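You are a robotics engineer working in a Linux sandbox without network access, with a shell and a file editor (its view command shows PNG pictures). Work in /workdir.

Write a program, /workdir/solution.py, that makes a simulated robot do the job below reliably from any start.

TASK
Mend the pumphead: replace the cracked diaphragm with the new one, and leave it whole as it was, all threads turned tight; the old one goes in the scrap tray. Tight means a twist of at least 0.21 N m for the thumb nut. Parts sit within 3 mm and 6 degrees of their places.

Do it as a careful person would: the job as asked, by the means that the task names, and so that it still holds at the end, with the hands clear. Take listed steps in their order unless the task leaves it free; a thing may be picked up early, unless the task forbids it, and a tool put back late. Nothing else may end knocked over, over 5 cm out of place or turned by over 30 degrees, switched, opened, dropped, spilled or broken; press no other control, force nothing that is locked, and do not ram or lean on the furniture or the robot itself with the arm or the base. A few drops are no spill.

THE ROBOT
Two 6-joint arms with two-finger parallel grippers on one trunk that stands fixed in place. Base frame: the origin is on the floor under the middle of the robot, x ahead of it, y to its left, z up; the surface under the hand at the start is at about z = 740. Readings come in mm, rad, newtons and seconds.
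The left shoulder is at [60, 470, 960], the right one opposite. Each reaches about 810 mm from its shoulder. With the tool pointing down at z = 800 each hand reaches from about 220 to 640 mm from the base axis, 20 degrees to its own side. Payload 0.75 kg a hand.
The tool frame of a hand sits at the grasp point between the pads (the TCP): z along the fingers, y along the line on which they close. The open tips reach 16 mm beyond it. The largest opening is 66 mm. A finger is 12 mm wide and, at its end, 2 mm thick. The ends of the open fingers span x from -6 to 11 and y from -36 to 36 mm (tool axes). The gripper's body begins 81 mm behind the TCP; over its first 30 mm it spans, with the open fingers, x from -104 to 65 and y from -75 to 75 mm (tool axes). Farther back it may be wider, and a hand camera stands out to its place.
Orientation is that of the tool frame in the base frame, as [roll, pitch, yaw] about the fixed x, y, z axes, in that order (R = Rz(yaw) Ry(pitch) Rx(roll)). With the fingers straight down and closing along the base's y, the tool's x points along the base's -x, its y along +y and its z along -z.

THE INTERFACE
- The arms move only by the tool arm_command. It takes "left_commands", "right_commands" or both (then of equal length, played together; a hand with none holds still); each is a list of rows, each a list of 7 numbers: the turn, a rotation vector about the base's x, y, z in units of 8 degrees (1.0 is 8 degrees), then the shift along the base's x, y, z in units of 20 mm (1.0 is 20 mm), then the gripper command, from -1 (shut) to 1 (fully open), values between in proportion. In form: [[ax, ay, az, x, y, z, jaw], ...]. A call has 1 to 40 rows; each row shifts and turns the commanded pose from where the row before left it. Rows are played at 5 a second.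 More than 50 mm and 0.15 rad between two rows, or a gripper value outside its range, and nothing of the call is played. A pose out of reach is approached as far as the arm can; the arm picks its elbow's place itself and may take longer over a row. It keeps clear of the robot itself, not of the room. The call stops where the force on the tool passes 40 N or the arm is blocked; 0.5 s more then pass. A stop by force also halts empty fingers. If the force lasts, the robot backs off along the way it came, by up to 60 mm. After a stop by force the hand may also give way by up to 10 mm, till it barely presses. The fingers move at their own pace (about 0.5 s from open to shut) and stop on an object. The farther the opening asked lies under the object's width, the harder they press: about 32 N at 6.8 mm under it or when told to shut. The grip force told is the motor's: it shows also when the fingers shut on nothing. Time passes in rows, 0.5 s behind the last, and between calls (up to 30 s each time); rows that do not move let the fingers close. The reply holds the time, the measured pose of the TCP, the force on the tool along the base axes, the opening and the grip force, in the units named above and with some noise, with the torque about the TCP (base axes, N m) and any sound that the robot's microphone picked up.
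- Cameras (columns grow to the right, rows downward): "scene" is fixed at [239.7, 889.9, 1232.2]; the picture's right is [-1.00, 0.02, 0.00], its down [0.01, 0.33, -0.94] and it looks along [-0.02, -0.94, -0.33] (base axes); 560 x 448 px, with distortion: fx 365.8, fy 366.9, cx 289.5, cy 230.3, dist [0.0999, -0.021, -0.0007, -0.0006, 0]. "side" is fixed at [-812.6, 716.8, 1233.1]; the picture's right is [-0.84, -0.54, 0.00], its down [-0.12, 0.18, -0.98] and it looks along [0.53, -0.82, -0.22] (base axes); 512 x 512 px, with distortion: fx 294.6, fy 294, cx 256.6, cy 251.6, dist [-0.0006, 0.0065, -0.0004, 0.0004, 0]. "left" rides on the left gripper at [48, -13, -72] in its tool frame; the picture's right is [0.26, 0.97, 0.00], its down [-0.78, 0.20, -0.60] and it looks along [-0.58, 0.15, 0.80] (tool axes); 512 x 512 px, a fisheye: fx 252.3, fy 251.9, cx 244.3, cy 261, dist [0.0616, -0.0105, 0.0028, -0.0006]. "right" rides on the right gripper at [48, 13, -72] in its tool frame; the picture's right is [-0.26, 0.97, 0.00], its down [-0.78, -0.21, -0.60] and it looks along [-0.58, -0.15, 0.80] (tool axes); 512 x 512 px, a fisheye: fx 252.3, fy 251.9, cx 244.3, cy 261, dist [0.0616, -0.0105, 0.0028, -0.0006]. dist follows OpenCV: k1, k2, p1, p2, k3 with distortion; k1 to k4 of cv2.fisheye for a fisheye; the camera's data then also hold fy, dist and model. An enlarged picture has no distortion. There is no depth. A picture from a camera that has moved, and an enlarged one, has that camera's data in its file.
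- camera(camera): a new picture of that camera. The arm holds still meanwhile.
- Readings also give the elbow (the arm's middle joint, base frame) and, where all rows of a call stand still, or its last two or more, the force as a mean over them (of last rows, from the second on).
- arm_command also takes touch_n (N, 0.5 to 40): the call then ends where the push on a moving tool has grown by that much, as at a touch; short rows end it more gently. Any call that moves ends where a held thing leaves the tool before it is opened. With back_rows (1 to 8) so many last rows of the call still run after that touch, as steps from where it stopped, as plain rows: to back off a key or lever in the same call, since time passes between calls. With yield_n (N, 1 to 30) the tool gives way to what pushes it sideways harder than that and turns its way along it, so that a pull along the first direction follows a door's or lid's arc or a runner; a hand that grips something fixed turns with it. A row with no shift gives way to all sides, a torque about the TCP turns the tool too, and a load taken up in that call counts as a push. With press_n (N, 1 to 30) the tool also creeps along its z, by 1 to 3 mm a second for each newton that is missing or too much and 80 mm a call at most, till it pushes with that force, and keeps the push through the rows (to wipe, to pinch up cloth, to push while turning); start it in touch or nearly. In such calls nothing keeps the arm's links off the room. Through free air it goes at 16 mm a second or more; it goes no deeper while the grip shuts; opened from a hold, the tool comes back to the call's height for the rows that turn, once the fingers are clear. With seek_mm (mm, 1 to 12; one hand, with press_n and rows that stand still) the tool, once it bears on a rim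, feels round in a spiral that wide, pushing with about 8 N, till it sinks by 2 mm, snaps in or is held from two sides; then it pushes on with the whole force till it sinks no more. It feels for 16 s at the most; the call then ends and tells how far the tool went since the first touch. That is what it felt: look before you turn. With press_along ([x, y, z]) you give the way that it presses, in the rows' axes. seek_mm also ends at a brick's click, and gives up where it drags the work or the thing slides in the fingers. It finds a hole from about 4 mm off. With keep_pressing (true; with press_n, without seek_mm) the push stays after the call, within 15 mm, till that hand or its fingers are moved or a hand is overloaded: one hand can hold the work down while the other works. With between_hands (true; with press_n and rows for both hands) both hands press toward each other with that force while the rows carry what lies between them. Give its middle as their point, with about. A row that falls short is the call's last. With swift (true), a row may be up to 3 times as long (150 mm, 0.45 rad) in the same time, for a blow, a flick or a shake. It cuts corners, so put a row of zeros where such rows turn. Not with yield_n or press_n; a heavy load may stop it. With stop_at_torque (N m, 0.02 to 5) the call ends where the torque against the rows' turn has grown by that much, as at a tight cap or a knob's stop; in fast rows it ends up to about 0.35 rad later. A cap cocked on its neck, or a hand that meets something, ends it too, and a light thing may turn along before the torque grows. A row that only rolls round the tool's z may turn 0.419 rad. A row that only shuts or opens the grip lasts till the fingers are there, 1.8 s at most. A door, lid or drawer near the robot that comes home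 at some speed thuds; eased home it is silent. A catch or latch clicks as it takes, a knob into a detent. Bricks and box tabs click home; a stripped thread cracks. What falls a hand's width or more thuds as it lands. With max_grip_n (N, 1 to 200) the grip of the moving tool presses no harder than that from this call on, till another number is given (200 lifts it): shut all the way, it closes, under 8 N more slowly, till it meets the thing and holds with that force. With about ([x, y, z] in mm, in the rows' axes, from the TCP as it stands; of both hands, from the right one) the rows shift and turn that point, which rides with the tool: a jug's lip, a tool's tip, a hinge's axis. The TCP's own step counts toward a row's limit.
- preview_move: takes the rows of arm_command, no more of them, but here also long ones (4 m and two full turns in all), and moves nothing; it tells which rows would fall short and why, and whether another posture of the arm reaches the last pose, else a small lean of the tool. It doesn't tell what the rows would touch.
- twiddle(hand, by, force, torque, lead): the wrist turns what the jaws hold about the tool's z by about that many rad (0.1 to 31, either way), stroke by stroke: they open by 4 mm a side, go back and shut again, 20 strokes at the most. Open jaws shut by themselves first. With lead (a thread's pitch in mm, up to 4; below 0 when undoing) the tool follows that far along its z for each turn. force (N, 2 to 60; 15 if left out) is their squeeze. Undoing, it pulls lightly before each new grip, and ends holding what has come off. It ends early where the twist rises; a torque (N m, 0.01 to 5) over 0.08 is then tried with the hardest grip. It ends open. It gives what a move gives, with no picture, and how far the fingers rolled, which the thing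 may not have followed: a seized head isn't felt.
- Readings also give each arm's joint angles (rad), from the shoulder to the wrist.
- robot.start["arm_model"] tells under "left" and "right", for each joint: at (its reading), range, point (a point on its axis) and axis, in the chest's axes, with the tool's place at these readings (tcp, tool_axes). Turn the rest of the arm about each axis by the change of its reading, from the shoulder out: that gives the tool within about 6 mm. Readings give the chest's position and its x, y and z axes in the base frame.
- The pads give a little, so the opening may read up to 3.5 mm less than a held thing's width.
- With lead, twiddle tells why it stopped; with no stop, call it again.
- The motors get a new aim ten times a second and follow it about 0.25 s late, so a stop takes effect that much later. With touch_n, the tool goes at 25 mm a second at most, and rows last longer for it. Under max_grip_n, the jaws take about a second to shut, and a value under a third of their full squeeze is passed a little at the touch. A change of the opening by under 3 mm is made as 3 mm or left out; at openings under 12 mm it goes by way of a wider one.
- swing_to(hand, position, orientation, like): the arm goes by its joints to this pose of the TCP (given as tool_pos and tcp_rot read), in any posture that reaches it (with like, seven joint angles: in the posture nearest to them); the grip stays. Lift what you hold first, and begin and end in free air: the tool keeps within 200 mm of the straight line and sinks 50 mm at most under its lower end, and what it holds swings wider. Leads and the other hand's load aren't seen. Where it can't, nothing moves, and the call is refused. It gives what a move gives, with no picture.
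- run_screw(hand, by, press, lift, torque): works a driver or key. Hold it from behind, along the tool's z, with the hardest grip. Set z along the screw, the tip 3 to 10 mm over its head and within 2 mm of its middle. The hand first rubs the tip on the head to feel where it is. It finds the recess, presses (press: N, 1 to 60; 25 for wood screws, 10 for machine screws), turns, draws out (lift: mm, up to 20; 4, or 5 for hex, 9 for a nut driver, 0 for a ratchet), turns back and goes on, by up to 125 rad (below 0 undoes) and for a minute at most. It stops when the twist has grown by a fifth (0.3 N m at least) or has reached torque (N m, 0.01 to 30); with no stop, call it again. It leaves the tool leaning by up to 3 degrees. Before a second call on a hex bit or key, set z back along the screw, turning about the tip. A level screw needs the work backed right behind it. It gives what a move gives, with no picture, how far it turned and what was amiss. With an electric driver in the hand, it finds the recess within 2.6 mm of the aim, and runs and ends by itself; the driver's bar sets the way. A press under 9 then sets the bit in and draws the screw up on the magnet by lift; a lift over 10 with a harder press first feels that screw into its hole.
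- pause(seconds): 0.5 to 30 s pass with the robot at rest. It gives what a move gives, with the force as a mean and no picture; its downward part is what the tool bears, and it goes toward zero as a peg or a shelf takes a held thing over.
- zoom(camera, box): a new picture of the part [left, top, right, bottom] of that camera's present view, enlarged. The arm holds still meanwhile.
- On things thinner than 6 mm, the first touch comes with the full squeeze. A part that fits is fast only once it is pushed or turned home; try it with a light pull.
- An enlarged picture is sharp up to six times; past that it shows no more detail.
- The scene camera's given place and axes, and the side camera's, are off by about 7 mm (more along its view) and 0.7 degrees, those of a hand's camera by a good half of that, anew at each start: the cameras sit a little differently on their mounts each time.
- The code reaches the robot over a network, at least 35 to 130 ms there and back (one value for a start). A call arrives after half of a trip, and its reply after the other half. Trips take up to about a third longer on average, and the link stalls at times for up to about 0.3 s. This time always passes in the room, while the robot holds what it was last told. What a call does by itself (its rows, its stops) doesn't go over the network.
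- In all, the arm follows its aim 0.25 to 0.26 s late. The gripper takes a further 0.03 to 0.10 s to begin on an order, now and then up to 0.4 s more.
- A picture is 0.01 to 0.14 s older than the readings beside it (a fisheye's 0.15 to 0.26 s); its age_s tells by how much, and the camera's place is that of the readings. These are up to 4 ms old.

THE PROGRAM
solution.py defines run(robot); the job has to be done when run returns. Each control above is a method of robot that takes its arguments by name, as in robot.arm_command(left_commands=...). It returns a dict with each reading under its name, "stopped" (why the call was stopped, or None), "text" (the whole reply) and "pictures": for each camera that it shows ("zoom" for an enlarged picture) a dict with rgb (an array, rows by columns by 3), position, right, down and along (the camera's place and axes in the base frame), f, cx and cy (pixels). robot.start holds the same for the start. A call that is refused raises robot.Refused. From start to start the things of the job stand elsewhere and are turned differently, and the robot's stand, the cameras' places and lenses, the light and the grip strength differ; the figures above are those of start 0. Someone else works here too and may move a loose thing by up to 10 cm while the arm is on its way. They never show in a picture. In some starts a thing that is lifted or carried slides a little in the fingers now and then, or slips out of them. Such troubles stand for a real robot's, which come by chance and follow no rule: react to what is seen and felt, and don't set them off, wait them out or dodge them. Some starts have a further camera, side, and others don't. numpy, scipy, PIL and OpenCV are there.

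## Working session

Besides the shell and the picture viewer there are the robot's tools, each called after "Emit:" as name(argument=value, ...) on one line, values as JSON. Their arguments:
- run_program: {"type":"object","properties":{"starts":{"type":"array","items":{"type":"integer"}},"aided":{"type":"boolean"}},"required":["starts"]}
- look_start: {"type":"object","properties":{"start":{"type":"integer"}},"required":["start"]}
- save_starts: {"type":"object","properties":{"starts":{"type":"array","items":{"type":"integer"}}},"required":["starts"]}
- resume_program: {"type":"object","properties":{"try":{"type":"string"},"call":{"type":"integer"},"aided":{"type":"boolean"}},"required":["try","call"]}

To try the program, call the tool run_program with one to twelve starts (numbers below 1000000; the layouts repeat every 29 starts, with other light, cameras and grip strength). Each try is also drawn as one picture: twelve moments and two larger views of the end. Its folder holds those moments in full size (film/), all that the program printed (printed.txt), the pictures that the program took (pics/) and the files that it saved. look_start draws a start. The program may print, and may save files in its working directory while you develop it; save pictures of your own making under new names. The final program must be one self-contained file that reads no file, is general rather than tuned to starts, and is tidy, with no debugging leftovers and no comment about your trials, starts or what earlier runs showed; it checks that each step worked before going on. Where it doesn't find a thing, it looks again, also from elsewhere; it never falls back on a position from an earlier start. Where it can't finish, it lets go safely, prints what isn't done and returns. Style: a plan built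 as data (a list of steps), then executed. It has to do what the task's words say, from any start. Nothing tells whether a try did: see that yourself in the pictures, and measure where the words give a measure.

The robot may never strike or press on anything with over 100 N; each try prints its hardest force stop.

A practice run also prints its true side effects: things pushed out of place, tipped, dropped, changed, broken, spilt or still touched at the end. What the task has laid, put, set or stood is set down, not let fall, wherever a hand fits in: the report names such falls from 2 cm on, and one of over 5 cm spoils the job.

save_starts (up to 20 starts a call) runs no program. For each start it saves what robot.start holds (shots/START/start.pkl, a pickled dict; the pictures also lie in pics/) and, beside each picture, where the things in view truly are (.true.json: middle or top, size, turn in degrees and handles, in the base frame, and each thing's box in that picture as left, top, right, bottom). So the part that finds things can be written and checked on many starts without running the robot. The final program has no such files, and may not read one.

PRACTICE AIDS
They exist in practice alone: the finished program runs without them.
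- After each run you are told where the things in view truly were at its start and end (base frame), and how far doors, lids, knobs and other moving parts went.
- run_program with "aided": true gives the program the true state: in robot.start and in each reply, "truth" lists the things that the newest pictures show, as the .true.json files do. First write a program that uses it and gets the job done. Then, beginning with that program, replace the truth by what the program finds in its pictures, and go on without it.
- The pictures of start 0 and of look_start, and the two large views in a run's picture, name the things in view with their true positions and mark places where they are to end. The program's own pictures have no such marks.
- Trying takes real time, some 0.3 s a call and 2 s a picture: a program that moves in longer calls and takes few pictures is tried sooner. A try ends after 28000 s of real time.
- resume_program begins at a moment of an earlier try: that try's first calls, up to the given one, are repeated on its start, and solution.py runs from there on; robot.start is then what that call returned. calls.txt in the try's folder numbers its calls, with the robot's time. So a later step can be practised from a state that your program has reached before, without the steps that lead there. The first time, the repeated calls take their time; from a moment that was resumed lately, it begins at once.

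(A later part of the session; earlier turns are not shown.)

```bash
cd /workdir/dev && sed -n 1,480p job.py
```

```text
# ---------------------------------------------------------------- the workplace

STROKE = 2.8  # rad of wrist roll to either side
THREAD_RUN = 7.5  # mm that a nut rises before it is free
TIGHT = 0.33  # N m as read: the 0.21 asked for, the wrist's own friction and a margin
FINGERTIPS = np.array([3.9, 0, 16])  # in the tool's frame
MEETING = (340, 0, 1050)  # where the hands meet, in the base frame
SEARCH = [0.4 * np.sqrt(max(k - 2, 0)) * np.array([np.cos(2.4 * k), np.sin(2.4 * k), 0]) for k in range(28)]

# A part's height, and what it is like when it lies upside down: its shape, and how wide and how high it is gripped.
UPTURNED = {NUT: (17, UPTURNED_NUT, 29, 8), COVER: (16, UPTURNED_COVER, 56, 7.2), PLATE: (20, UPTURNED_PLATE, 56, 7.5),
            OLD_DIAPHRAGM: (25, UPTURNED_OLD, 48, 12), NEW_DIAPHRAGM: (25, UPTURNED_NEW, 48, 12)}


@dataclass(eq=False)
class Part:
    """A loose part: its seat on the pump, the height at which it enters that, and how it is gripped."""
    name: str
    shape: Shape
    seat: np.ndarray
    entry: float
    width: float
    grip_height: float
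    pads: tuple
    roll: float = 0.0
    seated: bool = True
    astray: bool = False
    tumbled: bool = False
    upturned: bool = False
    place: np.ndarray = None
    berth: np.ndarray = None
    arm: Arm = None

    def __post_init__(self):
        self.nominal = self.seat[2, 3]
        self.way_out = self.entry - self.nominal + 11
        self.height, *self.other_side = UPTURNED[self.shape]

    def turn_over(self):
        """Describe the part from its other side; gives the new frame's pose in the old one."""
        this_side = self.shape, self.width, self.grip_height
        (self.shape, self.width, self.grip_height), self.other_side = self.other_side, this_side
        self.upturned = not self.upturned
        return frame(UP * self.height, rot([np.pi, 0, 0]))

    @property
    def shapes(self):
        return self.shape, self.other_side[0]

    @property
    def round(self):
        return self.shape.turns == 1

    @property
    def opening(self):
        return min(round(self.width) + 14, 66)

    def grasp(self, pitch=0.0, turn=0.0, shift=0.0):
        """The tool's pose in the part's frame; the fingers close along the part's x, unless turned."""
        R = rot(UP * turn) @ np.array([[0, 1, 0], [1, 0, 0], [0, 0, -1]]) @ rot([0, pitch, 0])
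        return frame([0, shift, self.grip_height + 4 * abs(pitch)], R) @ frame(-np.array(self.pads))

    def squared(self, held):
        """Its pose in the tool's frame, once the pads have centred it and turned it square to them."""
        x, z = np.array([0, 1 if self.round else np.sign(held[1, 0]), 0]), unit(held[:3, 2] * [1, 0, 1])
        middle = apply(held, UP * self.grip_height) * [1, 0, 1]
        return frame(middle, np.array([x, np.cross(z, x), z]).T) @ frame(-UP * self.grip_height)

    def footprint(self):
        """Points on the bench under the part and the open fingers."""
        cells = GRID[::2, ::2].reshape(-1, 2)
        cells = cells[np.linalg.norm(cells, axis=1) < 80]
        near = np.min([s.distance(np.insert(cells, 2, 11, axis=1)) for s in self.shape.solids], axis=0) < 3
        return cells[near | (np.linalg.norm(cells, axis=1) < self.opening / 2 + 6)]


def joined(cells, known):
    """Those of the cells that hang together with the known ones."""
    patches = ndimage.label(cells)[0]
    return cells & (np.bincount(patches[known], minlength=patches.max() + 1) > 30)[patches]


def distance_to(cells):
    return CELL * ndimage.distance_transform_edt(~cells)


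def easels(unknown, ahead):
    """Heights on the grid, with every broad unknown patch taken for a chart that leans back from its near edge."""
    broad = unknown & (distance_to(distance_to(~unknown) > 55) < 85)
    depths = []
    for angle in (-0.3, -0.15, 0, 0.15, 0.3):
        behind = [broad[cell(GRID - k * CELL * (rot(UP * angle) @ ahead)[:2])] for k in range(55)]
        depths.append(CELL * np.logical_and.accumulate(behind).sum(0))
    return ndimage.maximum_filter(2 * np.max(depths, 0), 9)


def level(T):
    return frame(T[:3, 3], rot(UP * np.arctan2(T[1, 0], T[0, 0])))


def overhang(grasp):
    """How high over the floor the fingertips keep a part that has slid up between them."""
    return max(1.5 - apply(grasp, hand_points(66))[:, 2].min(), 0)


def standing(pump):
    """The pump's pose, set level on the bench with its head where it was seen."""
    return frame(apply(pump, UP * 100) * [1, 1, 0], level(pump)[:3, :3])


class Workplace:
    """What is known of the bench and of the things on it, and the looking that keeps it up to date."""

    def __init__(self, robot):
        self.troubles = (Trouble, robot.Refused)
        self.arms = [Arm(robot, "left"), Arm(robot, "right")]
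        self.pump, self.tray = np.eye(4), None
        self.views, self.blocked = [], []
        self.bare = self.heights = None
        self.parts = {part.name: part for part in [
            Part("motor-side nut", NUT, frame([0, STUDS[1], 130]), STUD_TOP, 29, 11.5, (0.3, 0, 10.5)),
            Part("outer nut", NUT, frame([0, STUDS[0], 130]), STUD_TOP, 29, 11.5, (0.3, 0, 10.5)),
            Part("head cover", COVER, frame(UP * 114), STUD_TOP, 56, 7.2, (3.5, 0, 12)),
            Part("valve plate", PLATE, frame(UP * BODY_TOP), STUD_TOP, 56, 7.5, (3.5, 0, 12)),
            Part("cracked diaphragm", OLD_DIAPHRAGM, frame(UP * 81), 91, 20, 19.5, (3.5, 0, 12), np.pi / 2),
            Part("new diaphragm", NEW_DIAPHRAGM, frame(UP * 81), 91, 20, 19.5, (3.5, 0, 12), np.pi / 2, seated=False)]}

    def things(self, but=None):
        """The solids and poses of all that stands on the bench, but for a part and those that sit above it."""
        parts = [(p.shape.solids, p.place) for p in self.parts.values()
                 if p is not but and p.place is not None and not (but and p.seated and p.nominal > but.nominal)]
        return [(PUMP, self.pump)] + parts + ([] if self.tray is None else [(TRAY_WALLS, self.tray)])

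    def other(self, arm):
        return self.arms[arm is self.arms[0]]

    def use(self, arm):
        self.other(arm).go_home()
        return arm

    def nearest(self, T):
        return min(self.arms, key=lambda arm: arm.distance(T))

    def find_pump(self):
        for roll, y, arm in itertools.product((0, 1.3, -1.3, 2.6), (60, 220), self.arms):
            T = self.use(arm).upright([400, y * arm.outward, 300], roll)
            arm.move(frame(T[:3, 3], rot(0.45 * unit(np.cross(UP, arm.shoulder - T[:3, 3]))) @ T[:3, :3]))
            for fit in arm.look(check_mount=True).search([WHOLE_PUMP], spread=(20, 20, 20, 4, 4, 8)):
                note("pump", fit.share, fit.count, twist(fit.place) * D)  # dev
                if fit.share > 0.72 and fit.count > 150:
                    return standing(fit.place)
        raise Trouble("the pump is not in sight")

    def get_bearings(self, arm):
        """Look at the pump from several sides, to learn where this hand truly is."""
        toward = unit(self.use(arm).shoulder * [1, 1, 0])
        for back, aside, height, roll in ((150, 0, 250, 0), (40, 0, 215, 1), (130, 90, 205, 0.5), (130, -90, 205, -0.5),
                                          (40, 0, 215, -1), (20, 0, 230, -2.6), (20, 0, 230, 2.6)):
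            arm.move(arm.lookout(toward * back + np.cross(UP, toward) * aside + UP * height, roll))
            view = arm.look(check_mount=True)
            rough = len(arm.pump_views) < 2
            fit = view.fit(WHOLE_PUMP.solids, view.roughly(WHOLE_PUMP.solids, self.pump),
                           (20, 20, 20, 4, 4, 5) if rough else (6, 6, 6, 1, 1, 1), reaches=(14, 10, 8, 6, 4, 2.5, 2))
            note("bearings", arm.side, fit.share, fit.count, twist(fit.place) * D)  # dev
            if fit.share > 0.62 and fit.count > 100:
                arm.pump_views.append((arm.q, fit.pose, fit.trust(0.5, 0.002)))
                arm.calibrate()
                self.views.append(View(view.pic, arm.pose @ arm.mount, view.hand))
        note(arm.errors[18:] * D, np.degrees(arm.errors[6:12]))  # dev
        require(len(arm.pump_views) >= 4 and arm.finger_views, f"the {arm.side} hand could not get its bearings")

    def map_bench(self):
        """Where the bench is bare, and how tall the things behind the pump may be that hide it."""
        gap = PUMP[0].distance(np.insert(GRID, 2, 8, axis=-1))
        beside = (gap > 15) & (gap < 50)
        bare = joined(sum(joined(view.plain_cells(), beside) for view in self.views) >= 2, beside)
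        columns = beside.any(0) & bare.any(0)
        require(columns.any(), "no free bench is in sight")
        bare[:int(np.median(bare[:, columns].argmax(0)))] = False
        self.bare = bare
        unknown = ~bare & (GRID @ self.arms[0].base[:2, 0] > 0) & (gap > 30)
        if self.tray is not None:
            unknown &= TRAY.solids[0].distance(apply(inv(self.tray), np.insert(GRID, 2, 8, axis=-1))) > 20
        self.heights = easels(unknown, self.arms[0].base[:3, 0])
        for arm in self.arms:
            arm.headroom = np.maximum(ndimage.maximum_filter(self.heights, 53) + 35, TRAVEL_HEIGHT)

    def survey(self):
        """Find the pump, the scrap tray, the new diaphragm and the free bench."""
        self.views = []
        for arm in self.arms:
            arm.stand, arm.pump_views = frame(-UP * BENCH_HEIGHT), []
            arm.errors[:18] = 0
            arm.go_home()
        pump = self.find_pump()
        for arm in self.arms:
            arm.stand = inv(pump) @ arm.stand
        for arm in sorted(self.arms, key=lambda arm: -arm.distance(self.pump)):
            self.get_bearings(arm)
        for part in self.parts.values():
            part.place = part.seat if part.seated else None
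        self.map_bench()
        self.tray = self.seek([TRAY], "scrap tray", self.pump, self.views)
        new = self.parts["new diaphragm"]
        new.place = self.seek([new.shape], new.name, self.pump, self.views)
        self.map_bench()
        beneath = np.linalg.norm(GRID - new.place[:2, 3], axis=2) < 44
        self.bare |= beneath & (distance_to(~self.bare & ~beneath) > 18)

    def look_over(self, T, roll=0.0, height=TRAVEL_HEIGHT):
        arm = self.use(self.nearest(T))
        arm.travel(arm.lookout(np.r_[T[:2, 3], height], roll))
        if arm.jaw < 1 and not arm.part:
            arm.grip(66)
        return arm.look()

    def check_pump(self):
        """Look whether the pump has been shifted, and follow it if so; tells whether it looks as it should."""
        seated = [part for part in self.parts.values() if part.seated]
        solids = PUMP + [solid.moved(part.seat[:3, 3]) for part in seated for solid in part.shape.solids]
        for roll in (0, 1.3, -1.3, 2.6):
            view = self.look_over(self.pump, roll, 260)
            guesses = [self.pump] + [view.roughly(solids, spun(self.pump, a)) for a in np.linspace(-0.5, 0.5, 7)]
            fit = best_fit(view.fit(solids, T, (20, 20, 10, 3, 3, 6), reaches=(14, 10, 8, 6, 4, 2.5, 2)) for T in guesses)
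            note("check pump", fit.share, fit.count, twist(fit.place) * D)  # dev
            if fit.share > 0.62 and fit.count > 100:
                shift = standing(fit.place) @ inv(self.pump)
                if np.abs(twist(shift) * [1, 1, 1, 60, 60, 60]).max() > 2:
                    self.pump = shift @ self.pump
                    for part in seated:
                        part.place = shift @ part.place
                return True
        return False

    def seek(self, shapes, name, near, views=(), floors=(0,), but=None):
        """Find a thing in these views, else from more and more places; a second look must confirm it."""
        def lookouts():
            yield from views
            for radius, count in ((0, 2), (130, 4), (270, 6)):
                for k in range(count):
                    angle = 2 * np.pi * k / count
                    yield self.look_over(frame(near[:3, 3] + rot(UP * angle) @ [0, radius, 0]), 2.2 * (k % 2))

        def second_looks(T):
            yield self.look_over(T)
            yield self.look_at(T, rot(UP * 0.7) @ unit((T - self.pump)[:3, 3] * [1, 1, 0]) * 90)

        others = self.things(but)
        ruled_out = [T[:3, 3] for solids, T in others if any(solids is shape.solids for shape in shapes)]
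        for view in lookouts():
            for floor, fit in [(floor, fit) for floor in floors for fit in view.search(shapes, floor, others)]:
                middle = apply(fit.place, UP * 10)
                note("seen", name, fit.share, fit.count, middle, tilt(fit.place), self.heights[cell(middle)])  # dev
                if (fit.share > 0.68 and self.heights[cell(middle)] < 170
                        and all(np.linalg.norm(middle - p) > 20 for p in ruled_out)):
                    guess = frame([*middle[:2], floor], level(fit.place)[:3, :3])
                    for second in second_looks(guess):
                        again = best_fit(second.resting(shape, guess, others) for shape in shapes)
                        note("again", name, again.share, again.count, apply(again.place, UP * 10), tilt(again.place))  # dev
                        if again.share > 0.65 and again.count > 40 and np.linalg.norm(apply(again.place, UP * 10) - middle) < 15:
                            return again.place
                    ruled_out.append(middle)
        raise Trouble(f"the {name} is not in sight")

    def locate(self, part):
        """Find a part that has gone astray: at its seat, if it was last near that, else anywhere."""
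        seat = self.pump @ part.seat
        if np.linalg.norm((part.place - seat)[:2, 3]) < 60 and not part.upturned:
            view = self.look_over(seat)
            fit = best_fit(view.fit(solids, raised(seat, height), (6, 6, 6, 6, 6, 6), self.things(part))
                           for height in np.linspace(0, part.entry - part.nominal, 5)
                           for solids in (part.shape.solids, part.shape.afar or part.shape.sunk))
            note("at seat?", part.name, fit.share, fit.count, fit.place[:3, 3], tilt(fit.place), TRUE(part))  # dev
            if fit.share > 0.62 and fit.count > 20:
                part.place, part.astray = fit.place, False
                part.seated = np.linalg.norm((fit.place - seat)[:2, 3]) < 3.5 and tilt(fit.place) < 8
                return
        part.seated, part.tumbled = False, True
        self.examine(part, self.seek(part.shapes, part.name, part.place, floors=(0, max(part.nominal, BODY_TOP)), but=part))

    def look_at(self, T, side, height=TRAVEL_HEIGHT):
        """A slanted look at a place, from the side that this vector points to."""
        T = frame(side) @ T
        return self.look_over(T, np.clip(turn_between(self.nearest(T).shoulder - T[:3, 3], side, UP), -2.6, 2.6), height)

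    def examine(self, part, place):
        """Tell from four sides which way up and which way round the part lies."""
        middle = apply(place, UP * part.height / 2)
        floor = frame([*middle[:2], max(middle[2] - part.height, 0) if tilt(place) > 12 else place[2, 3]], level(place)[:3, :3])
        views = [self.look_at(floor, 75 * spun(floor, k * np.pi / 2)[:3, 0]) for k in range(4)]
        options = []
        for shape, turn in itertools.product(part.shapes, [0] if part.round else [0, np.pi]):
            fits = [view.resting(shape, spun(floor, turn), self.things(part)) for view in views]
            options.append((sum(fit.count * (1 - 0.4 / fit.share) for fit in fits if fit.count), shape, best_fit(fits).place))
        note("examine", part.name, part.upturned, [(round(o[0]), round(tilt(o[2]))) for o in options], TRUE(part))  # dev
        _, shape, part.place = max(options, key=lambda option: option[0])
        part.astray = False
        if shape is not part.shape:
            part.turn_over()

    def sight(self, arm, part, holder=None):
        """Take a close look at a part where it is thought to be."""
        view = arm.look()
        lean = 0.7 if part.seated else 6 if tilt(part.place) > 8 else 2
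        guess = level(part.place) if part.seated else part.place
        solids, others = part.shape.solids, self.things(part)
        if part.seated and part.shape.sunk:
            solids, others = part.shape.sunk, [(STUD_SOLIDS, self.pump)]
        if holder:
            others = [(fingers(holder.opening)[1:], guess @ inv(holder.held))]
        shifts = np.vstack([np.zeros(3), 6 * np.eye(3), -6 * np.eye(3)])[:7 if holder else 1]
        fit = best_fit(view.fit(solids, frame(shift) @ guess, (5, 5, 4, lean, lean, 3), others,
                                reaches=(14, 10, 6, 4, 2.5, 2), either_way=bool(holder)) for shift in shifts)
        note("sight", part.name, fit.share, fit.count, fit.place[:3, 3], tilt(fit.place), TRUE(part))  # dev
        part.astray = fit.share < (0.33 if part.seated else 0.5) or fit.count < 20
        require(not part.astray, f"the {part.name} is not where it was")
        part.place = fit.place

    def sight_held(self, arm, margin=0.08):
        """See whether the part has slid in the fingers: a new pose must fit better by the margin. Gives its pose."""
        part, view = arm.part, arm.look()
        require(arm.opening > part.width - 6, f"the {part.name} slipped out of the fingers")
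        middle = frame(UP * part.grip_height)
        fit_from = functools.partial(view.fit, [solid.moved(-middle[:3, 3]) for solid in part.shape.solids],
                                     spread=(0.3, 2, 2, 4, 0.5, 0.3), others=self.things(), either_way=True)
        kept = fit_from(arm.pose @ arm.held @ middle, spread=[0.1] * 6, reaches=(2.5, 2))
        guess = arm.pose @ part.squared(arm.held) @ middle
        fit = fit_from(guess)
        if fit.share < 0.7:
            fit = best_fit(fit_from(guess @ motion(np.array([0, y, z, pitch, 0, 0])))
                           for y, z, pitch in itertools.product((0, -5, 5), (0, -4, -8, 4), (0, -0.2, 0.2)))
        before = arm.held  # dev
        if fit.share > max(0.5, kept.share + margin):
            arm.held = inv(arm.pose) @ fit.place @ inv(middle)
        note("held", part.name, kept.share, fit.share, fit.count, "" if before is arm.held else twist(inv(before @ middle) @ arm.held @ middle) * D, "at", (arm.pose @ arm.held)[:3, 3], tilt(arm.pose @ arm.held), TRUE(part))  # dev
        return arm.pose @ arm.held

    def cost(self, arm, T, part, rise=20, spare=0, opening=None):
        """How awkward it is for the hand to be at this pose, with so many mm to spare, and to rise from it."""
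        opening = part.opening if opening is None else opening
        if not (arm.reaches(T, opening, spare) and arm.stretch(raised(T, rise)) < STRETCH - 2 - spare):
            return np.inf
        local = hand_points(opening)
        points, margin = apply(T, local), np.minimum(0.5 + 0.12 * (16 - local[:, 2]), 10)
        room = points[:, 2]
        for solids, place in self.things(part):
            if np.linalg.norm((place - T)[:2, 3]) < (320 if solids is PUMP else 215):
                inside = apply(inv(place), points)
                room = np.min([room] + [solid.distance(inside) - spare for solid in solids], axis=0)
        if (room < margin).any():
            return np.inf
        setbacks = sum(np.abs((T - other)[:3] * [35, 35, 35, 1]).max() < 15 for other in self.blocked)
        return (3 * max((self.heights[cell(points)] - points[:, 2]).max(), 0) + 8 * max(2 - (room / margin).min(), 0)
                + 0.3 * max(arm.stretch(raised(T, rise)) - 570, 0) + 2 * abs(abs(arm.joints_for(T)[5]) - part.roll)
                + 20 * setbacks)

    def easiest(self, arm, part, place, grasp, rise=20, spare=0):
        """The least cost of holding the part at a place, and its pose then: a round part may be spun."""
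        options = [spun(place, a) for a in np.arange(24) * np.pi / 12] if part.round else [place]
        return min(((self.cost(arm, T @ grasp, part, rise, spare), T) for T in options), key=lambda option: option[0])

    def choose(self, part, arms, place=None, rise=20, origin=None, spare=0):
        """The best arm and pose to grip the part with, such that it can be laid at the place; None if there's none."""
        origin = part.place if origin is None else origin
        pitches = [0, 9, 18, 28, 38, 48] if part.round else [0, 7, 14, 24]
        turns = [0] if part.round else [0, np.pi]
        shifts = [0] if part.round or place is not None else [0, 20, -20, 38, -38]
        if tilt(origin) > 60:
            pitches = [40, 48, 56]
        if part.shape is NUT and place is not None:
            pitches, place = [0], None
        pitches = np.radians(sorted({sign * pitch for pitch in pitches for sign in (1, -1)}, key=abs))
        best, least = None, np.inf
        for shift, arm, pitch, turn in itertools.product(shifts, arms, pitches, turns):
            grasp, cost = part.grasp(pitch, turn, shift), 30 * abs(pitch) + 2 * abs(shift)
            if cost < least:
                taking, T = self.easiest(arm, part, origin, grasp, part.way_out if part.seated else 20, spare)
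                cost += taking
            if cost < least and place is not None:
                cost += self.easiest(arm, part, place, grasp, rise)[0]
            if cost < least:
                best, least = (arm, inv(origin) @ T @ grasp), cost
        note("choose", part.name, least, best and (best[0].side, round(tilt(-best[1])), round(best[0].joints_for(origin @ best[1])[5], 2)), origin[:3, 3]) if best or not spare else 0  # dev
        return best

    def free_cells(self, part):
        """The bare bench, less what the other parts take or will take."""
        bare = self.bare.copy()
        for other in self.parts.values():
            place = other.berth if other.seated else other.place
            if other is not part and place is not None and place[2, 3] < 8:
                taken = np.zeros_like(bare)
                taken[cell(apply(place, np.insert(other.footprint(), 2, 11, axis=1)))] = True
                bare &= distance_to(taken) > (22 if other.shape is NEW_DIAPHRAGM else 8)
        return bare

    def spots(self, part, arms, cramped):
        """Free places on the bench for the part within reach of these arms, the best first."""
        free = np.pad(self.free_cells(part), 1)
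        room = (distance_to(~free) - distance_to(free))[1:-1, 1:-1]
        places = GRID[::4, ::4][room[::4, ::4] > 20]
        reach = np.array([np.linalg.norm(places - arm.shoulder[:2], axis=1) for arm in arms])
        effort = 0.1 * np.linalg.norm(places, axis=1) + 0.4 * np.abs(reach - np.clip(reach, 300, 550)).sum(0)
        least_room, most_reach = (-7, 660) if cramped else (5, 592)
        options = []
        for angle in [0] if part.round else np.arange(-5, 7) * np.pi / 6:
            R = rot(UP * angle)
            clear = room[cell(places[:, None] + part.footprint() @ R[:2, :2].T)].min(1)
            options += [(e - 1.5 * min(c, 22) + 3 * abs(angle), frame([*p, 0], R))
                        for p, e, c, r in zip(places, effort, clear, reach.max(0)) if c > least_room and r < most_reach]
        spots = []
        for _, T in sorted(options, key=lambda option: option[0]):
            if all(np.abs((T - other)[:3] * [150, 150, 150, 1]).max() > 15 for other in spots):
                spots.append(T)
                yield T
        cover = self.parts["head cover"]
        under = cover.berth if cover.seated else cover.place
        if part.shape is PLATE and under is not None and not cover.tumbled:
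            yield raised(level(under), 16)

    def find_berth(self, part, arm, grasp, takers=()):
        """Where the arm can lay the part down with this grasp and the takers can get at it; None if nowhere."""
        def gets_at_it(taker):
            if cramped:
                return self.choose(part, [taker], origin=spot, spare=3)
            return any(self.easiest(taker, part, spot, part.grasp(turn=turn), spare=spare)[0] < limit for turn in (0, np.pi))

        for limit, spare, cramped in ((30, 4, False), (150, 4, False), (150, 0, False), (150, 0, not part.seated)):
            for spot in self.spots(part, [arm, *takers], cramped):
                cost, place = self.easiest(arm, part, raised(spot, overhang(grasp)), grasp, spare=spare)
                if cost < limit and all(map(gets_at_it, takers)):
                    note("spot", part.name, arm.side, cost, cramped, twist(place) * D)  # dev
                    return place
        return None


# ---------------------------------------------------------------- the work

class Job(Workplace):
    def reserve(self, part):
        """Give the part an arm and a berth on the bench; a diaphragm may have to change hands there."""
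        arms = sorted(self.arms, key=lambda arm: arm.distance(part.seat))
        for arm in arms[:1] if part.round else arms:
            choice = self.choose(part, [arm])
            if choice:
                part.berth = self.find_berth(part, *choice, arms[1:] if part.shape is OLD_DIAPHRAGM else ())
                if part.berth is not None:
                    part.arm = arm
                    return True
        return False

    def share_out(self):
        """Before anything comes off, make sure that there is room for all of it."""
        *nuts, cover, plate, old, _ = self.parts.values()
        for order in ([old, cover, *nuts, plate], [cover, old, *nuts, plate], [cover, *nuts, plate]):
            for part in self.parts.values():
                part.arm, part.berth = self.nearest(part.seat), None
            if all(self.reserve(part) for part in order):
                return
        raise Trouble("there is no room for the parts")

    def forget_berths(self):
        for part in self.parts.values():
            part.berth = None

    def close_on(self, arm, part, force=200):
        arm.grip(0, force)
        part.astray = abs(arm.opening - part.width) > 4
        require(not part.astray, f"the fingers missed the {part.name}")

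    def note_seat(self, arm, part):
        """Remember where this very hand finds the gripped part seated."""
        self.sight(arm, part)
        seen = inv(self.pump) @ part.place
        if part.shape is NUT:
            part.seat = frame([*(0.6 * part.seat + 0.4 * seen)[:2, 3], part.nominal])
        elif abs(seen[2, 3] - part.nominal) < 2 and not part.tumbled:
            part.seat = frame(seen[:3, 3]) if part.round else seen
```

```bash
cd /workdir/dev && sed -n 481,1000p job.py; cat finalrun.py
```

```text
    def take(self, arm, part):
        """The part is in the fingers now."""
        arm.part, arm.held = part, part.squared(inv(arm.pose) @ part.place)
        part.place, part.seated = None, False

    def let_go(self, arm):
        part = arm.part
        part.place, arm.part = arm.pose @ arm.held, None
        arm.grip(part.opening)

    def pick(self, part, arm, grasp):
        """Grip the part, looking at it again on the way down, and lift it clear."""
        def approach(height):
            return arm.leaned(part.place @ raised(grasp, height), STRETCH)

        self.use(arm).travel(arm.leaned(raised(approach(20), 30)))
        arm.grip(part.opening if part.seated else min(part.opening + 10, 66))
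        for height in (22, 14):
            self.sight(arm, part)
            arm.move(approach(height), step=6)
        arm.grip(part.opening)
        arm.settle(approach(14), across=1, height=2)
        self.blocked.append(approach(0))
        arm.move(approach(1), step=SLOW)
        require((arm.pose - approach(0))[2, 3] < 6, f"something keeps the hand from the {part.name}")
        arm.settle(approach(0), across=0.8, height=1.2, angle=1)
        self.close_on(arm, part)
        self.blocked.pop()
        if part.seated:
            self.note_seat(arm, part)
        origin, rise, put_back = part.place, *((part.way_out, self.feel_in) if part.seated else (20, self.set_down))
        self.take(arm, part)
        held = arm.held
        self.draw_up(arm, rise)
        if (arm.held - held)[2, 3] > 4:
            put_back(arm, origin)
            raise Trouble(f"the {part.name} slid toward the fingertips")
        return arm

    def draw_up(self, arm, rise):
        """Lift the part in short pulls; wherever it binds, ease it back and try beside that."""
        top = raised(arm.pose, rise + 2)
        for offset in SEARCH[2:]:
            while arm.press(frame(offset) @ raised(top, min((arm.pose - top)[2, 3] + 14, 0)), step=2.5) < 8:
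                if (top - arm.pose)[2, 3] < 8:
                    self.sight_held(arm, -1)
                    return
            note("binds", (top - arm.pose)[:3, 3], arm.force)  # dev
            arm.press(raised(arm.pose, -3))
        raise Trouble(f"the {arm.part.name} does not come up")

    def slides(self, part):
        """Straight ways over the bench that bring the part to where it can be gripped, short and clear ones first."""
        free, middle = self.free_cells(part), apply(part.place, UP * part.height / 2)
        flat = frame(middle * [1, 1, 0], level(part.place)[:3, :3])
        points, options = apply(flat, np.insert(part.footprint(), 2, 0, axis=1)), []
        for length, k in itertools.product((35, 60, 90, 125, 170), range(24)):
            way = length * spun(self.pump, k * np.pi / 12)[:3, 0]
            shares = [free[cell(points + t * way)].mean() for t in np.linspace(0, 1, 9)]
            if min(shares) > 0.7 * shares[0] and shares[-1] > 0.7:
                options.append((length + 400 * (2 - shares[-1] - min(shares)), way))
        for _, way in sorted(options, key=lambda option: option[0]):
            if self.choose(part, self.arms, origin=frame(way) @ flat, spare=5):
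                yield way

    def touches(self, part):
        """The arms and poses with which the shut fingers can bear on the top of the part, the most upright first."""
        above = apply(part.place, UP * part.height / 2) + UP * 100
        top = above - UP * cast([(part.shape.solids, frame(-above) @ part.place)], -UP[None])[0]
        options = []
        for arm, lean, roll in itertools.product(self.arms, range(7), np.linspace(-2.8, 2.8, 29)):
            for toward in np.linspace(0, 2 * np.pi, 5 * lean + 1, endpoint=False):
                R = rot(rot(UP * toward) @ [0.12 * lean, 0, 0]) @ arm.upright(top, roll)[:3, :3]
                T = frame(top, R) @ frame(-FINGERTIPS)
                options.append((self.cost(arm, T, part, opening=0) + 2 * lean, arm, T))
        return [(arm, T) for cost, arm, T in sorted(options, key=lambda option: option[0])[:300] if cost < 150]

    def drag_out(self, part):
        """Slide a part that no hand can grip out of its corner."""
        touches = self.touches(part)
        choice = next(((arm, T, way) for way in self.slides(part) for arm, T in touches
                       if all(self.cost(arm, frame(t * way) @ T, part, opening=0) < 150 for t in (1, 0.6, 0.3))), None)
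        if not choice:
            self.forget_berths()
            raise Trouble(f"no hand can get at the {part.name}")
        arm, T, way = choice
        note("drag", part.name, arm.side, way, T[:3, 3], tilt(-T), TRUE(part))  # dev
        self.use(arm).travel(arm.leaned(raised(T, 30)))
        arm.grip(0)
        arm.settle(raised(T, 8), across=1.5, height=2, angle=2)
        part.astray, sink = True, np.clip(part.place[2, 3], 0, 8)
        for shift in (-9 * UP, way - UP * (9 + sink), way + 25 * UP):
            arm.press(frame(shift) @ T, step=2.5)
            note("dragging", (arm.pose - T)[:3, 3], arm.force, TRUE(part))  # dev
        part.place = frame(way) @ part.place
        self.locate(part)

    def fetch(self, part, arms, place, rise=20):
        """Get the part into a hand that can lay it at the place; slide it out, turn it or hand it over if need be."""
        wanted = arms[0] if len(arms) == 1 else self.nearest(place)
        for _ in range(5):
            choice = not part.upturned and self.choose(part, arms, place, rise)
            if choice:
                return self.pick(part, *choice)
            choice = (part.upturned and self.choose(part, [self.other(wanted)])) or self.choose(part, self.arms)
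            if not choice:
                self.drag_out(part)
                continue
            arm = self.pick(part, *choice)
            if part.upturned:
                arm = self.turn_over(arm)
                if not part.round and self.cost(arm, place @ inv(arm.held), part, rise) < np.inf:
                    return arm
            self.put_aside(arm, [wanted])
        raise Trouble(f"the {part.name} could not be got hold of")

    def set_down(self, arm, place):
        """Lower the part till it rests at the place, and let go; tells whether the place was free."""
        part = arm.part
        arm.travel(arm.leaned(raised(place, 50) @ inv(arm.held)))
        self.sight_held(arm)
        arm.move(arm.leaned(raised(place, 32) @ inv(arm.held), STRETCH), step=5)
        for height in (17, 6):
            arm.press(raised(place, height) @ inv(arm.held))
            if self.sight_held(arm)[2, 3] > place[2, 3] + height + 6:
                arm.press(raised(arm.pose, 30), step=5)
                return False
        arm.settle(raised(place, 5) @ inv(arm.held), across=2, height=2, angle=1.5, tries=3)
        for depth in (1.5, 4, 6.5):
            short = arm.press(raised(place, -depth) @ inv(arm.held))
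            note("down", depth, (arm.pose @ arm.held)[:3, 3], arm.force)  # dev
            if short > 2:
                break
        self.let_go(arm)
        arm.press(raised(arm.pose, 40), step=5)
        self.sight(arm, part)
        return True

    def put_aside(self, arm, takers=()):
        """Set the held part down on free bench, where the takers reach it too."""
        place = self.find_berth(arm.part, arm, inv(arm.held), takers)
        if place is None:
            self.forget_berths()
            raise Trouble(f"there is no room for the {arm.part.name}")
        if not self.set_down(arm, place):
            self.bare &= np.linalg.norm(GRID - place[:2, 3], axis=2) > 30
            raise Trouble("something lies in the way")

    def meeting(self, giver, taker):
        """Where the giver can hold its part out, and the grasp with which the taker gets it from the other side."""
        part, options = giver.part, []
        held_out = frame(apply(giver.base, MEETING), rot(unit(np.cross(UP, taker.shoulder - giver.shoulder)) * np.pi / 2))
        pads = apply(inv(giver.held), part.pads)[1]
        grasps = ([part.grasp(turn=turn) for turn in (-np.pi / 2, np.pi / 2)] if part.round else
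                  [part.grasp(pitch, turn, pads + gap) for pitch in np.radians(np.arange(-36, 37, 12))
                   for turn in (0, np.pi) for gap in (-24, 24) if abs(pads + gap) < 30])
        for angle, grasp in itertools.product(np.arange(12) * np.pi / 6, grasps):
            place = spun(held_out, angle)
            if giver.reaches(place @ inv(giver.held), 66) and taker.reaches(place @ grasp, 66):
                rolls = [arm.joints_for(place @ T)[5] for arm, T in ((giver, inv(giver.held)), (taker, grasp))]
                seating = min(self.cost(taker, self.pump @ part.seat @ grasp, part, part.way_out, 3), 50)
                options.append((20 * max(np.abs(rolls).max() - 2.3, 0) - 10 * (place @ grasp)[2, 0]
                                + 0.4 * tilt(-grasp) + seating * (not part.round), place, grasp))
        require(options, "the hands can't meet")
        return min(options, key=lambda option: option[0])[1:]

    def turn_over(self, giver):
        """Pass the held part to the other hand, which takes it from the other side."""
        part, taker = giver.part, self.other(giver)
        giver.go_home()
        giver.held = giver.held @ part.turn_over()
        try:
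            place, grasp = self.meeting(giver, taker)
            giver.move(place @ inv(giver.held))
            part.place = giver.pose @ giver.held
            taker.grip(min(part.opening + 10, 66))
            taker.move(part.place @ grasp @ frame(UP * -90))
            for gap in (45, 25, 16):
                taker.move(part.place @ grasp @ frame(UP * -gap), step=5)
                self.sight(taker, part, giver)
            for gap in (16, 0):
                taker.move(part.place @ grasp @ frame(UP * -gap), step=SLOW)
                taker.settle(part.place @ grasp @ frame(UP * -gap), across=1, height=1, angle=1.5)
            self.close_on(taker, part)
        except self.troubles:
            giver.held, part.place = giver.held @ part.turn_over(), None
            part.astray = False
            taker.grip(66)
            taker.go_home()
            raise
        self.take(taker, part)
        giver.part = None
        giver.grip(66)
        self.sight_held(self.use(taker), -1)
        taker.go_home()
        return taker

    def take_off(self, part):
        """Lift a part off the pump and lay it on the bench."""
        if part.place[2, 3] > 50:
            choice = self.choose(part, [part.arm]) or self.choose(part, self.arms)
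            require(choice, f"no hand can get at the {part.name}")
            self.put_aside(self.pick(part, *choice))
        part.berth = None

    def scrap(self, part):
        """Lay the part in the scrap tray."""
        if not self.in_tray(part.place):
            tray, self.tray = self.tray, None
            self.tray = self.seek([TRAY], "scrap tray", tray)
            place = raised(frame(self.tray[:3, 3] * [1, 1, 0]), TRAY_FLOOR)
            arm = self.fetch(part, self.arms, place, 30)
            self.parts["new diaphragm"].seat = part.seat
            arm.travel(arm.lookout(np.r_[place[:2, 3], TRAVEL_HEIGHT]))
            for fit in arm.look().search([TRAY])[:1]:
                self.tray, place = fit.place, frame([*fit.place[:2, 3], TRAY_FLOOR])
            cost, place = self.easiest(arm, part, raised(place, overhang(inv(arm.held))), inv(arm.held))
            require(cost < np.inf and self.set_down(arm, place), "the scrap tray is out of reach")
            require(self.in_tray(part.place), f"the {part.name} is not in the tray")

    def in_tray(self, place):
        return (np.abs(apply(inv(self.tray) @ place, UP * 12) - UP * 15) < (35, 27, 12)).all()

    def feel_in(self, arm, seat):
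        """Lower the part to its seat in short steps and let go; wherever it catches, lift it and try beside that."""
        def holding_at(height):
            return frame(centre + SEARCH[misses] + UP * height) @ seat @ inv(arm.held)

        part, misses, entered = arm.part, 0, None
        doubt = 1.1 if part.round else 2  # grows each time the part ends nearly home
        centre = 0.4 * unit((arm.shoulder - seat[:3, 3]) * [1, 1, 0])
        mouth = caught = deepest = part.entry - part.nominal
        while misses < len(SEARCH):
            if caught > max(mouth - 9, 4):
                caught = mouth
                arm.move(arm.leaned(holding_at(mouth + 11), STRETCH), step=3, free=not misses)
                self.sight_held(arm)
                require(self.cost(arm, holding_at(0), part, mouth + 4) < np.inf, f"the {part.name} sits badly in the fingers")
                arm.move(holding_at(mouth + 5.5), step=SLOW, relax=False)
            else:
                arm.press(holding_at(caught + 4))
            note("peck", part.name, misses, "before", (arm.pose @ arm.held - seat)[:3, 3], np.degrees(rotvec(arm.pose @ inv(holding_at(0)))))  # dev
            for depth in (3.5, *range(6, 60, 5)):
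                if arm.press(holding_at(max(caught - depth, -4.5))) > min(0.63 * depth, 3.3) or depth > caught + 4.5:
                    break
            seen = inv(seat) @ self.sight_held(arm)
            note("  after", depth, (arm.pose @ arm.held - seat)[:3, 3], arm.force)  # dev
            caught = seen[2, 3]
            if caught < doubt and tilt(seen) < 2 * doubt + 2:
                self.let_go(arm)
                part.seated = True
                arm.press(raised(arm.pose, 25), step=4)
                return
            doubt += 0.6 * (caught < 3.6)
            if caught < deepest - 5:
                entered = SEARCH[misses] if entered is None else entered
                deepest, misses = caught, 0
            if entered is not None:
                centre = entered - 0.7 * (seat[:3, :3] @ seen[:3, 3] * [1, 1, 0] - entered)
            misses += 1
        raise Trouble(f"the {part.name} does not go in")

    def put_in(self, part):
        """Bring a part to its seat on the pump and press it home."""
        def right_way():
            return part.round or ((inv(self.pump) @ part.place)[0, 0] > 0 and not part.upturned)

        if part.seated and not (right_way() and self.at_seat(part)):
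            self.take_off(part)
        if not part.seated:
            rise = part.way_out
            arm = self.fetch(part, [part.arm], self.pump @ part.seat, rise)
            cost, seat = self.easiest(arm, part, self.pump @ part.seat, inv(arm.held), rise)
            require(cost < np.inf, f"the {part.name} sits badly in the fingers")
            arm.travel(arm.leaned(raised(seat, STUD_TOP + 22 - seat[2, 3]) @ inv(arm.held)))
            self.sight_held(arm)
            arm.move(arm.leaned(raised(seat, rise + 5) @ inv(arm.held), STRETCH), step=4)
            self.feel_in(arm, seat)
            self.check_seated(arm, part)
        if part.tumbled and not part.round:
            self.examine(part, part.place)
            require(right_way(), f"the {part.name} is the wrong way round")

    def at_seat(self, part):
        off = inv(self.pump @ part.seat) @ part.place
        return np.linalg.norm(off[:3, 3]) < 3 and tilt(off) < 4

    def check_seated(self, arm, part):
        self.sight(arm, part)
        require(self.at_seat(part), f"the {part.name} is not in its place")

    def over_nut(self, arm, nut, position, roll):
        """The pose at which the wrist rolls a nut that stands here; some lean spares the arm a shaky full stretch."""
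        T = arm.upright(position + UP * nut.grip_height, roll) @ frame(-np.array(nut.pads))
        T = arm.leaned(T, np.interp(arm.stretch(T), (577, 622), (577, STRETCH - 3)))
        return spun(T, arm.joints_for(T)[5] - roll)

    def reach_nut(self, arm, nut, roll):
        """Bring the open fingers down round a nut on its stud."""
        self.use(arm).travel(self.over_nut(arm, nut, nut.place[:3, 3] + UP * 40, roll))
        arm.grip(nut.opening)
        for height in (20, 14):
            self.sight(arm, nut)
            arm.move(self.over_nut(arm, nut, nut.place[:3, 3] + UP * height, roll), step=5)
        arm.settle(self.over_nut(arm, nut, nut.place[:3, 3] + UP * 14, roll), across=1.2, height=2, angle=1.5)
        arm.move(self.over_nut(arm, nut, nut.place[:3, 3] + UP, roll), step=SLOW)

    def grip_nut(self, arm, nut, roll, force):
        """Open, roll back and take a new hold of a nut on its stud; gives how high it stands over its seat."""
        arm.grip(nut.opening)
        if np.linalg.norm((arm.pose - self.over_nut(arm, nut, nut.place[:3, 3], roll))[:3, 3] * [2, 2, 1]) > 16:
            self.reach_nut(arm, nut, roll)
        else:
            arm.roll_to(roll)
        self.sight(arm, nut)
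        arm.settle(self.over_nut(arm, nut, nut.place[:3, 3], roll), across=0.9, height=1.2, angle=1.2, tries=8)
        self.close_on(arm, nut, force)
        return nut.place[2, 3] - nut.nominal

    def comes_up(self, arm, nut):
        """Pull lightly at the gripped nut; if it is off the thread, lift it away."""
        start = arm.pose
        arm.grip(0, 14)
        self.take(arm, nut)
        for height in (4, 6, 8):
            if arm.press(raised(start, height)) + height > 3.8:
                break
        seen = self.sight_held(arm, -1)
        off = (seen - self.pump @ nut.seat)[:3, 3]
        note("pull", arm.pose[2, 3] - start[2, 3], off, arm.force)  # dev
        if off[2] < THREAD_RUN + 2 and np.hypot(*off[:2]) < 2.5:
            arm.part, nut.place, nut.seated = None, seen, True
            return False
        self.draw_up(arm, 20)
        arm.grip(0)
        return True

    def unscrew(self, nut):
        """Turn a nut off its stud and lay it on the bench."""
        if nut.seated:
            arm = nut.arm
            for _ in range(14):
                height = self.grip_nut(arm, nut, -STROKE, 200 if nut.place[2, 3] < nut.nominal + 1 else 14)
                arm.roll_to(STROKE)
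                if height < THREAD_RUN - 2.5:
                    self.note_seat(arm, nut)
                elif self.comes_up(arm, nut):
                    break
            require(arm.part, f"the {nut.name} does not come off")
            self.put_aside(arm, [arm])
        self.take_off(nut)

    def stand_on_stud(self, arm, nut, offset):
        """Stand the nut on the tip of its stud, and keep pressing it lightly."""
        def holding_at(height):
            T = self.over_nut(arm, nut, tip + UP * height, STROKE)
            return frame(tip + UP * height - (T @ arm.held)[:3, 3]) @ T

        tip = (self.pump @ nut.seat)[:3, 3] + offset + UP * THREAD_RUN
        if not arm.part:
            self.fetch(nut, [arm], frame(tip))
        arm.travel(holding_at(25))
        for _ in range(10):
            arm.move(holding_at(12), step=3)
            require(tilt(self.sight_held(arm)) < 12 and abs(apply(arm.held, UP * nut.grip_height)[0]) < 3,
                    f"the {nut.name} sits badly in the fingers")
            arm.move(holding_at(6.5), step=SLOW, relax=False)
            note("over tip", (arm.pose @ arm.held)[:3, 3] - tip)  # dev
            if np.linalg.norm((arm.pose @ arm.held)[:2, 3] - tip[:2]) < 2:
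                arm.press(holding_at(-3))
                seen = self.sight_held(arm)
                note("stand", offset, seen[:3, 3] - tip, arm.force)  # dev
                if np.linalg.norm(seen[:2, 3] - tip[:2]) < 1.5 and seen[2, 3] < tip[2] + 2.5 and tilt(seen) < 8:
                    arm.part, nut.place, nut.seated = None, seen, True
                    arm.grip(0, 14)
                    return
                arm.press(holding_at(10))
        raise Trouble(f"the {nut.name} does not get onto its stud")

    def tighten(self, arm, nut):
        """Turn the nut by small steps with the hardest grip; tells whether it got tight."""
        self.grip_nut(arm, nut, 0.5, 200)
        torques = []
        for step in range(30):
            arm.roll(-0.028)
            torques.append(arm.torque)
            twist_held = sum(torques[-3:]) / 3
            if twist_held > TIGHT or (step > 7 and twist_held < 0.1):
                break
        note("tight", np.array(torques), (arm.q - arm.unchain(arm.aim))[5] * 1e3)  # dev
        return twist_held > TIGHT or np.median(torques[-15:]) > TIGHT - 0.06

    def leave_nut(self, arm, nut):
        arm.grip(nut.opening)
        arm.press(raised(arm.pose, 22), step=4)

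    def screw_on(self, nut):
        """Put a nut on its stud, run it down with a light grip and turn it tight."""
        arm, strokes = nut.arm, 0
        for offset in SEARCH[2:]:
            strokes = strokes + 1 if nut.seated else 0
            if nut.seated:
                self.grip_nut(arm, nut, STROKE, 8)
            else:
                self.stand_on_stud(arm, nut, offset)
            height = nut.place[2, 3] - nut.nominal
            loose = arm.roll_to(-STROKE, 0.36 if 3 < height < THREAD_RUN - 1 else 0.16, stop_at_torque=0.09)
            note("ran", height, loose, arm.torque)  # dev
            if not loose or height < 0.5:
                self.leave_nut(arm, nut)
                arm.go_home()
                if height < 3 and self.tighten(arm, nut):
                    self.leave_nut(arm, nut)
                    return self.check_seated(arm, nut)
            elif height > THREAD_RUN - 1.5 and strokes % 4 == 0:
                self.comes_up(arm, nut)
        raise Trouble(f"the {nut.name} does not get tight")

    def inspect(self):
        """Look whether the head is whole with its red marks in line, and the old diaphragm in the tray."""
        *_, cover, plate, old, _ = self.parts.values()
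        require(self.check_pump(), "the pump does not look whole")
        views = [self.look_at(self.pump, rot(UP * turn) @ self.pump[:3, 0] * -100, 230) for turn in (0.4, -0.4)]
        for part in (plate, cover):
            mark = apply(part.place, [[[-28, y, z] for y in range(-5, 6) for z in range(4, 14)]])
            note("mark", part.name, [sample(view.pic.red, view.pic.project(apply(inv(view.camera), mark))).mean() for view in views])  # dev
            require(any(sample(view.pic.red, view.pic.project(apply(inv(view.camera), mark))).mean() > 0.15 for view in views),
                    f"the red mark of the {part.name} is not in line")
        fits = self.look_over(self.tray).search(old.shapes, TRAY_FLOOR, self.things(old))
        note("in tray", [(fit.share, fit.count, self.in_tray(fit.place)) for fit in fits])  # dev
        require(any(self.in_tray(fit.place) for fit in fits), f"the {old.name} does not show in the tray")

    def stand_clear(self):
        for arm in self.arms:
            arm.go_home()

    def free_hands(self):
        """Lift the hands out of the work, lay down what they still hold and take them away."""
        for arm in sorted(self.arms, key=lambda arm: arm.at_home):
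            for part in self.parts.values():
                if part.shape is NUT and part.seated and arm.jaw == -1 and abs(arm.opening - part.width) < 4:
                    if np.linalg.norm((arm.pose - part.place)[:2, 3]) < 20:
                        self.comes_up(arm, part)
            if arm.part and arm.opening < arm.part.width - 6:
                arm.part.astray = True
                self.let_go(arm)
            elif not arm.part and arm.jaw < -0.9:
                arm.grip(min(arm.opening + 12, 66))
            arm.press(raised(arm.pose, np.clip(TRAVEL_HEIGHT - arm.pose[2, 3], 0, 60)), step=2.5)
            arm.go_home()
            if arm.part:
                self.put_aside(arm, [arm])
                arm.go_home()

    def recover(self):
        """After a failed attempt: free the hands, and find what has been shifted or has gone astray."""
        self.free_hands()
        if self.bare is not None:
            self.check_pump()
            for part in self.parts.values():
                if part.astray:
                    self.locate(part)

    def unload(self, arm):
        """Lower the held part over the widest bare patch in reach till it bears on something, and let go."""
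        in_reach = np.abs(np.linalg.norm(GRID - arm.shoulder[:2], axis=2) - 430) < 130
        spot = GRID.reshape(-1, 2)[distance_to(~(self.bare & in_reach)).argmax()]
        self.use(arm).travel(arm.lookout(np.r_[spot, TRAVEL_HEIGHT]))
        for _ in range(30):
            if arm.press(raised(arm.pose, -14)) > 8:
                break
        self.let_go(arm)

    def give_up(self):
        """Let go safely and take the hands away."""
        for attempt in range(4):
            try:
                for arm in self.arms:
                    if arm.part and attempt > 1:
                        self.unload(arm)
                return self.free_hands()
            except self.troubles as trouble:
                print(f"Trouble while letting go: {trouble}.")


PLAN = [
    ("look over", Job.survey, "bench"),
    ("share out", Job.share_out, "free room"),
    ("unscrew", Job.unscrew, "motor-side nut"),
    ("unscrew", Job.unscrew, "outer nut"),
    ("lift off", Job.take_off, "head cover"),
    ("lift off", Job.take_off, "valve plate"),
    ("scrap", Job.scrap, "cracked diaphragm"),
    ("put in", Job.put_in, "new diaphragm"),
    ("put back", Job.put_in, "valve plate"),
    ("put back", Job.put_in, "head cover"),
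    ("screw on", Job.screw_on, "outer nut"),
    ("screw on", Job.screw_on, "motor-side nut"),
    ("inspect", Job.inspect, "finished work"),
    ("take away", Job.stand_clear, "hands"),
]
ATTEMPTS = 8


def carry_out(job, step):
    """Do one step of the plan, setting things straight and trying again after any trouble; tells whether it is done."""
    verb, action, name = step
    for attempt in range(ATTEMPTS):
        try:
            if attempt:
                job.recover()
            action(job, *([job.parts[name]] if name in job.parts else []))
            return True
        except job.troubles as trouble:
            note(traceback.format_exc(-4))  # dev
            print(f"Trouble while trying to {verb} the {name}: {trouble}.")
    return False


def run(robot):
    job, steps = Job(robot), list(PLAN)
    try:
        while steps and carry_out(job, steps[0]):
            steps.pop(0)
    finally:
        if steps:
            job.give_up()
            print("Not done: " + "; ".join(f"{verb} the {name}" for verb, _, name in steps) + ".")
        else:
            print("The pump head is mended, and the cracked diaphragm lies in the scrap tray.")
```

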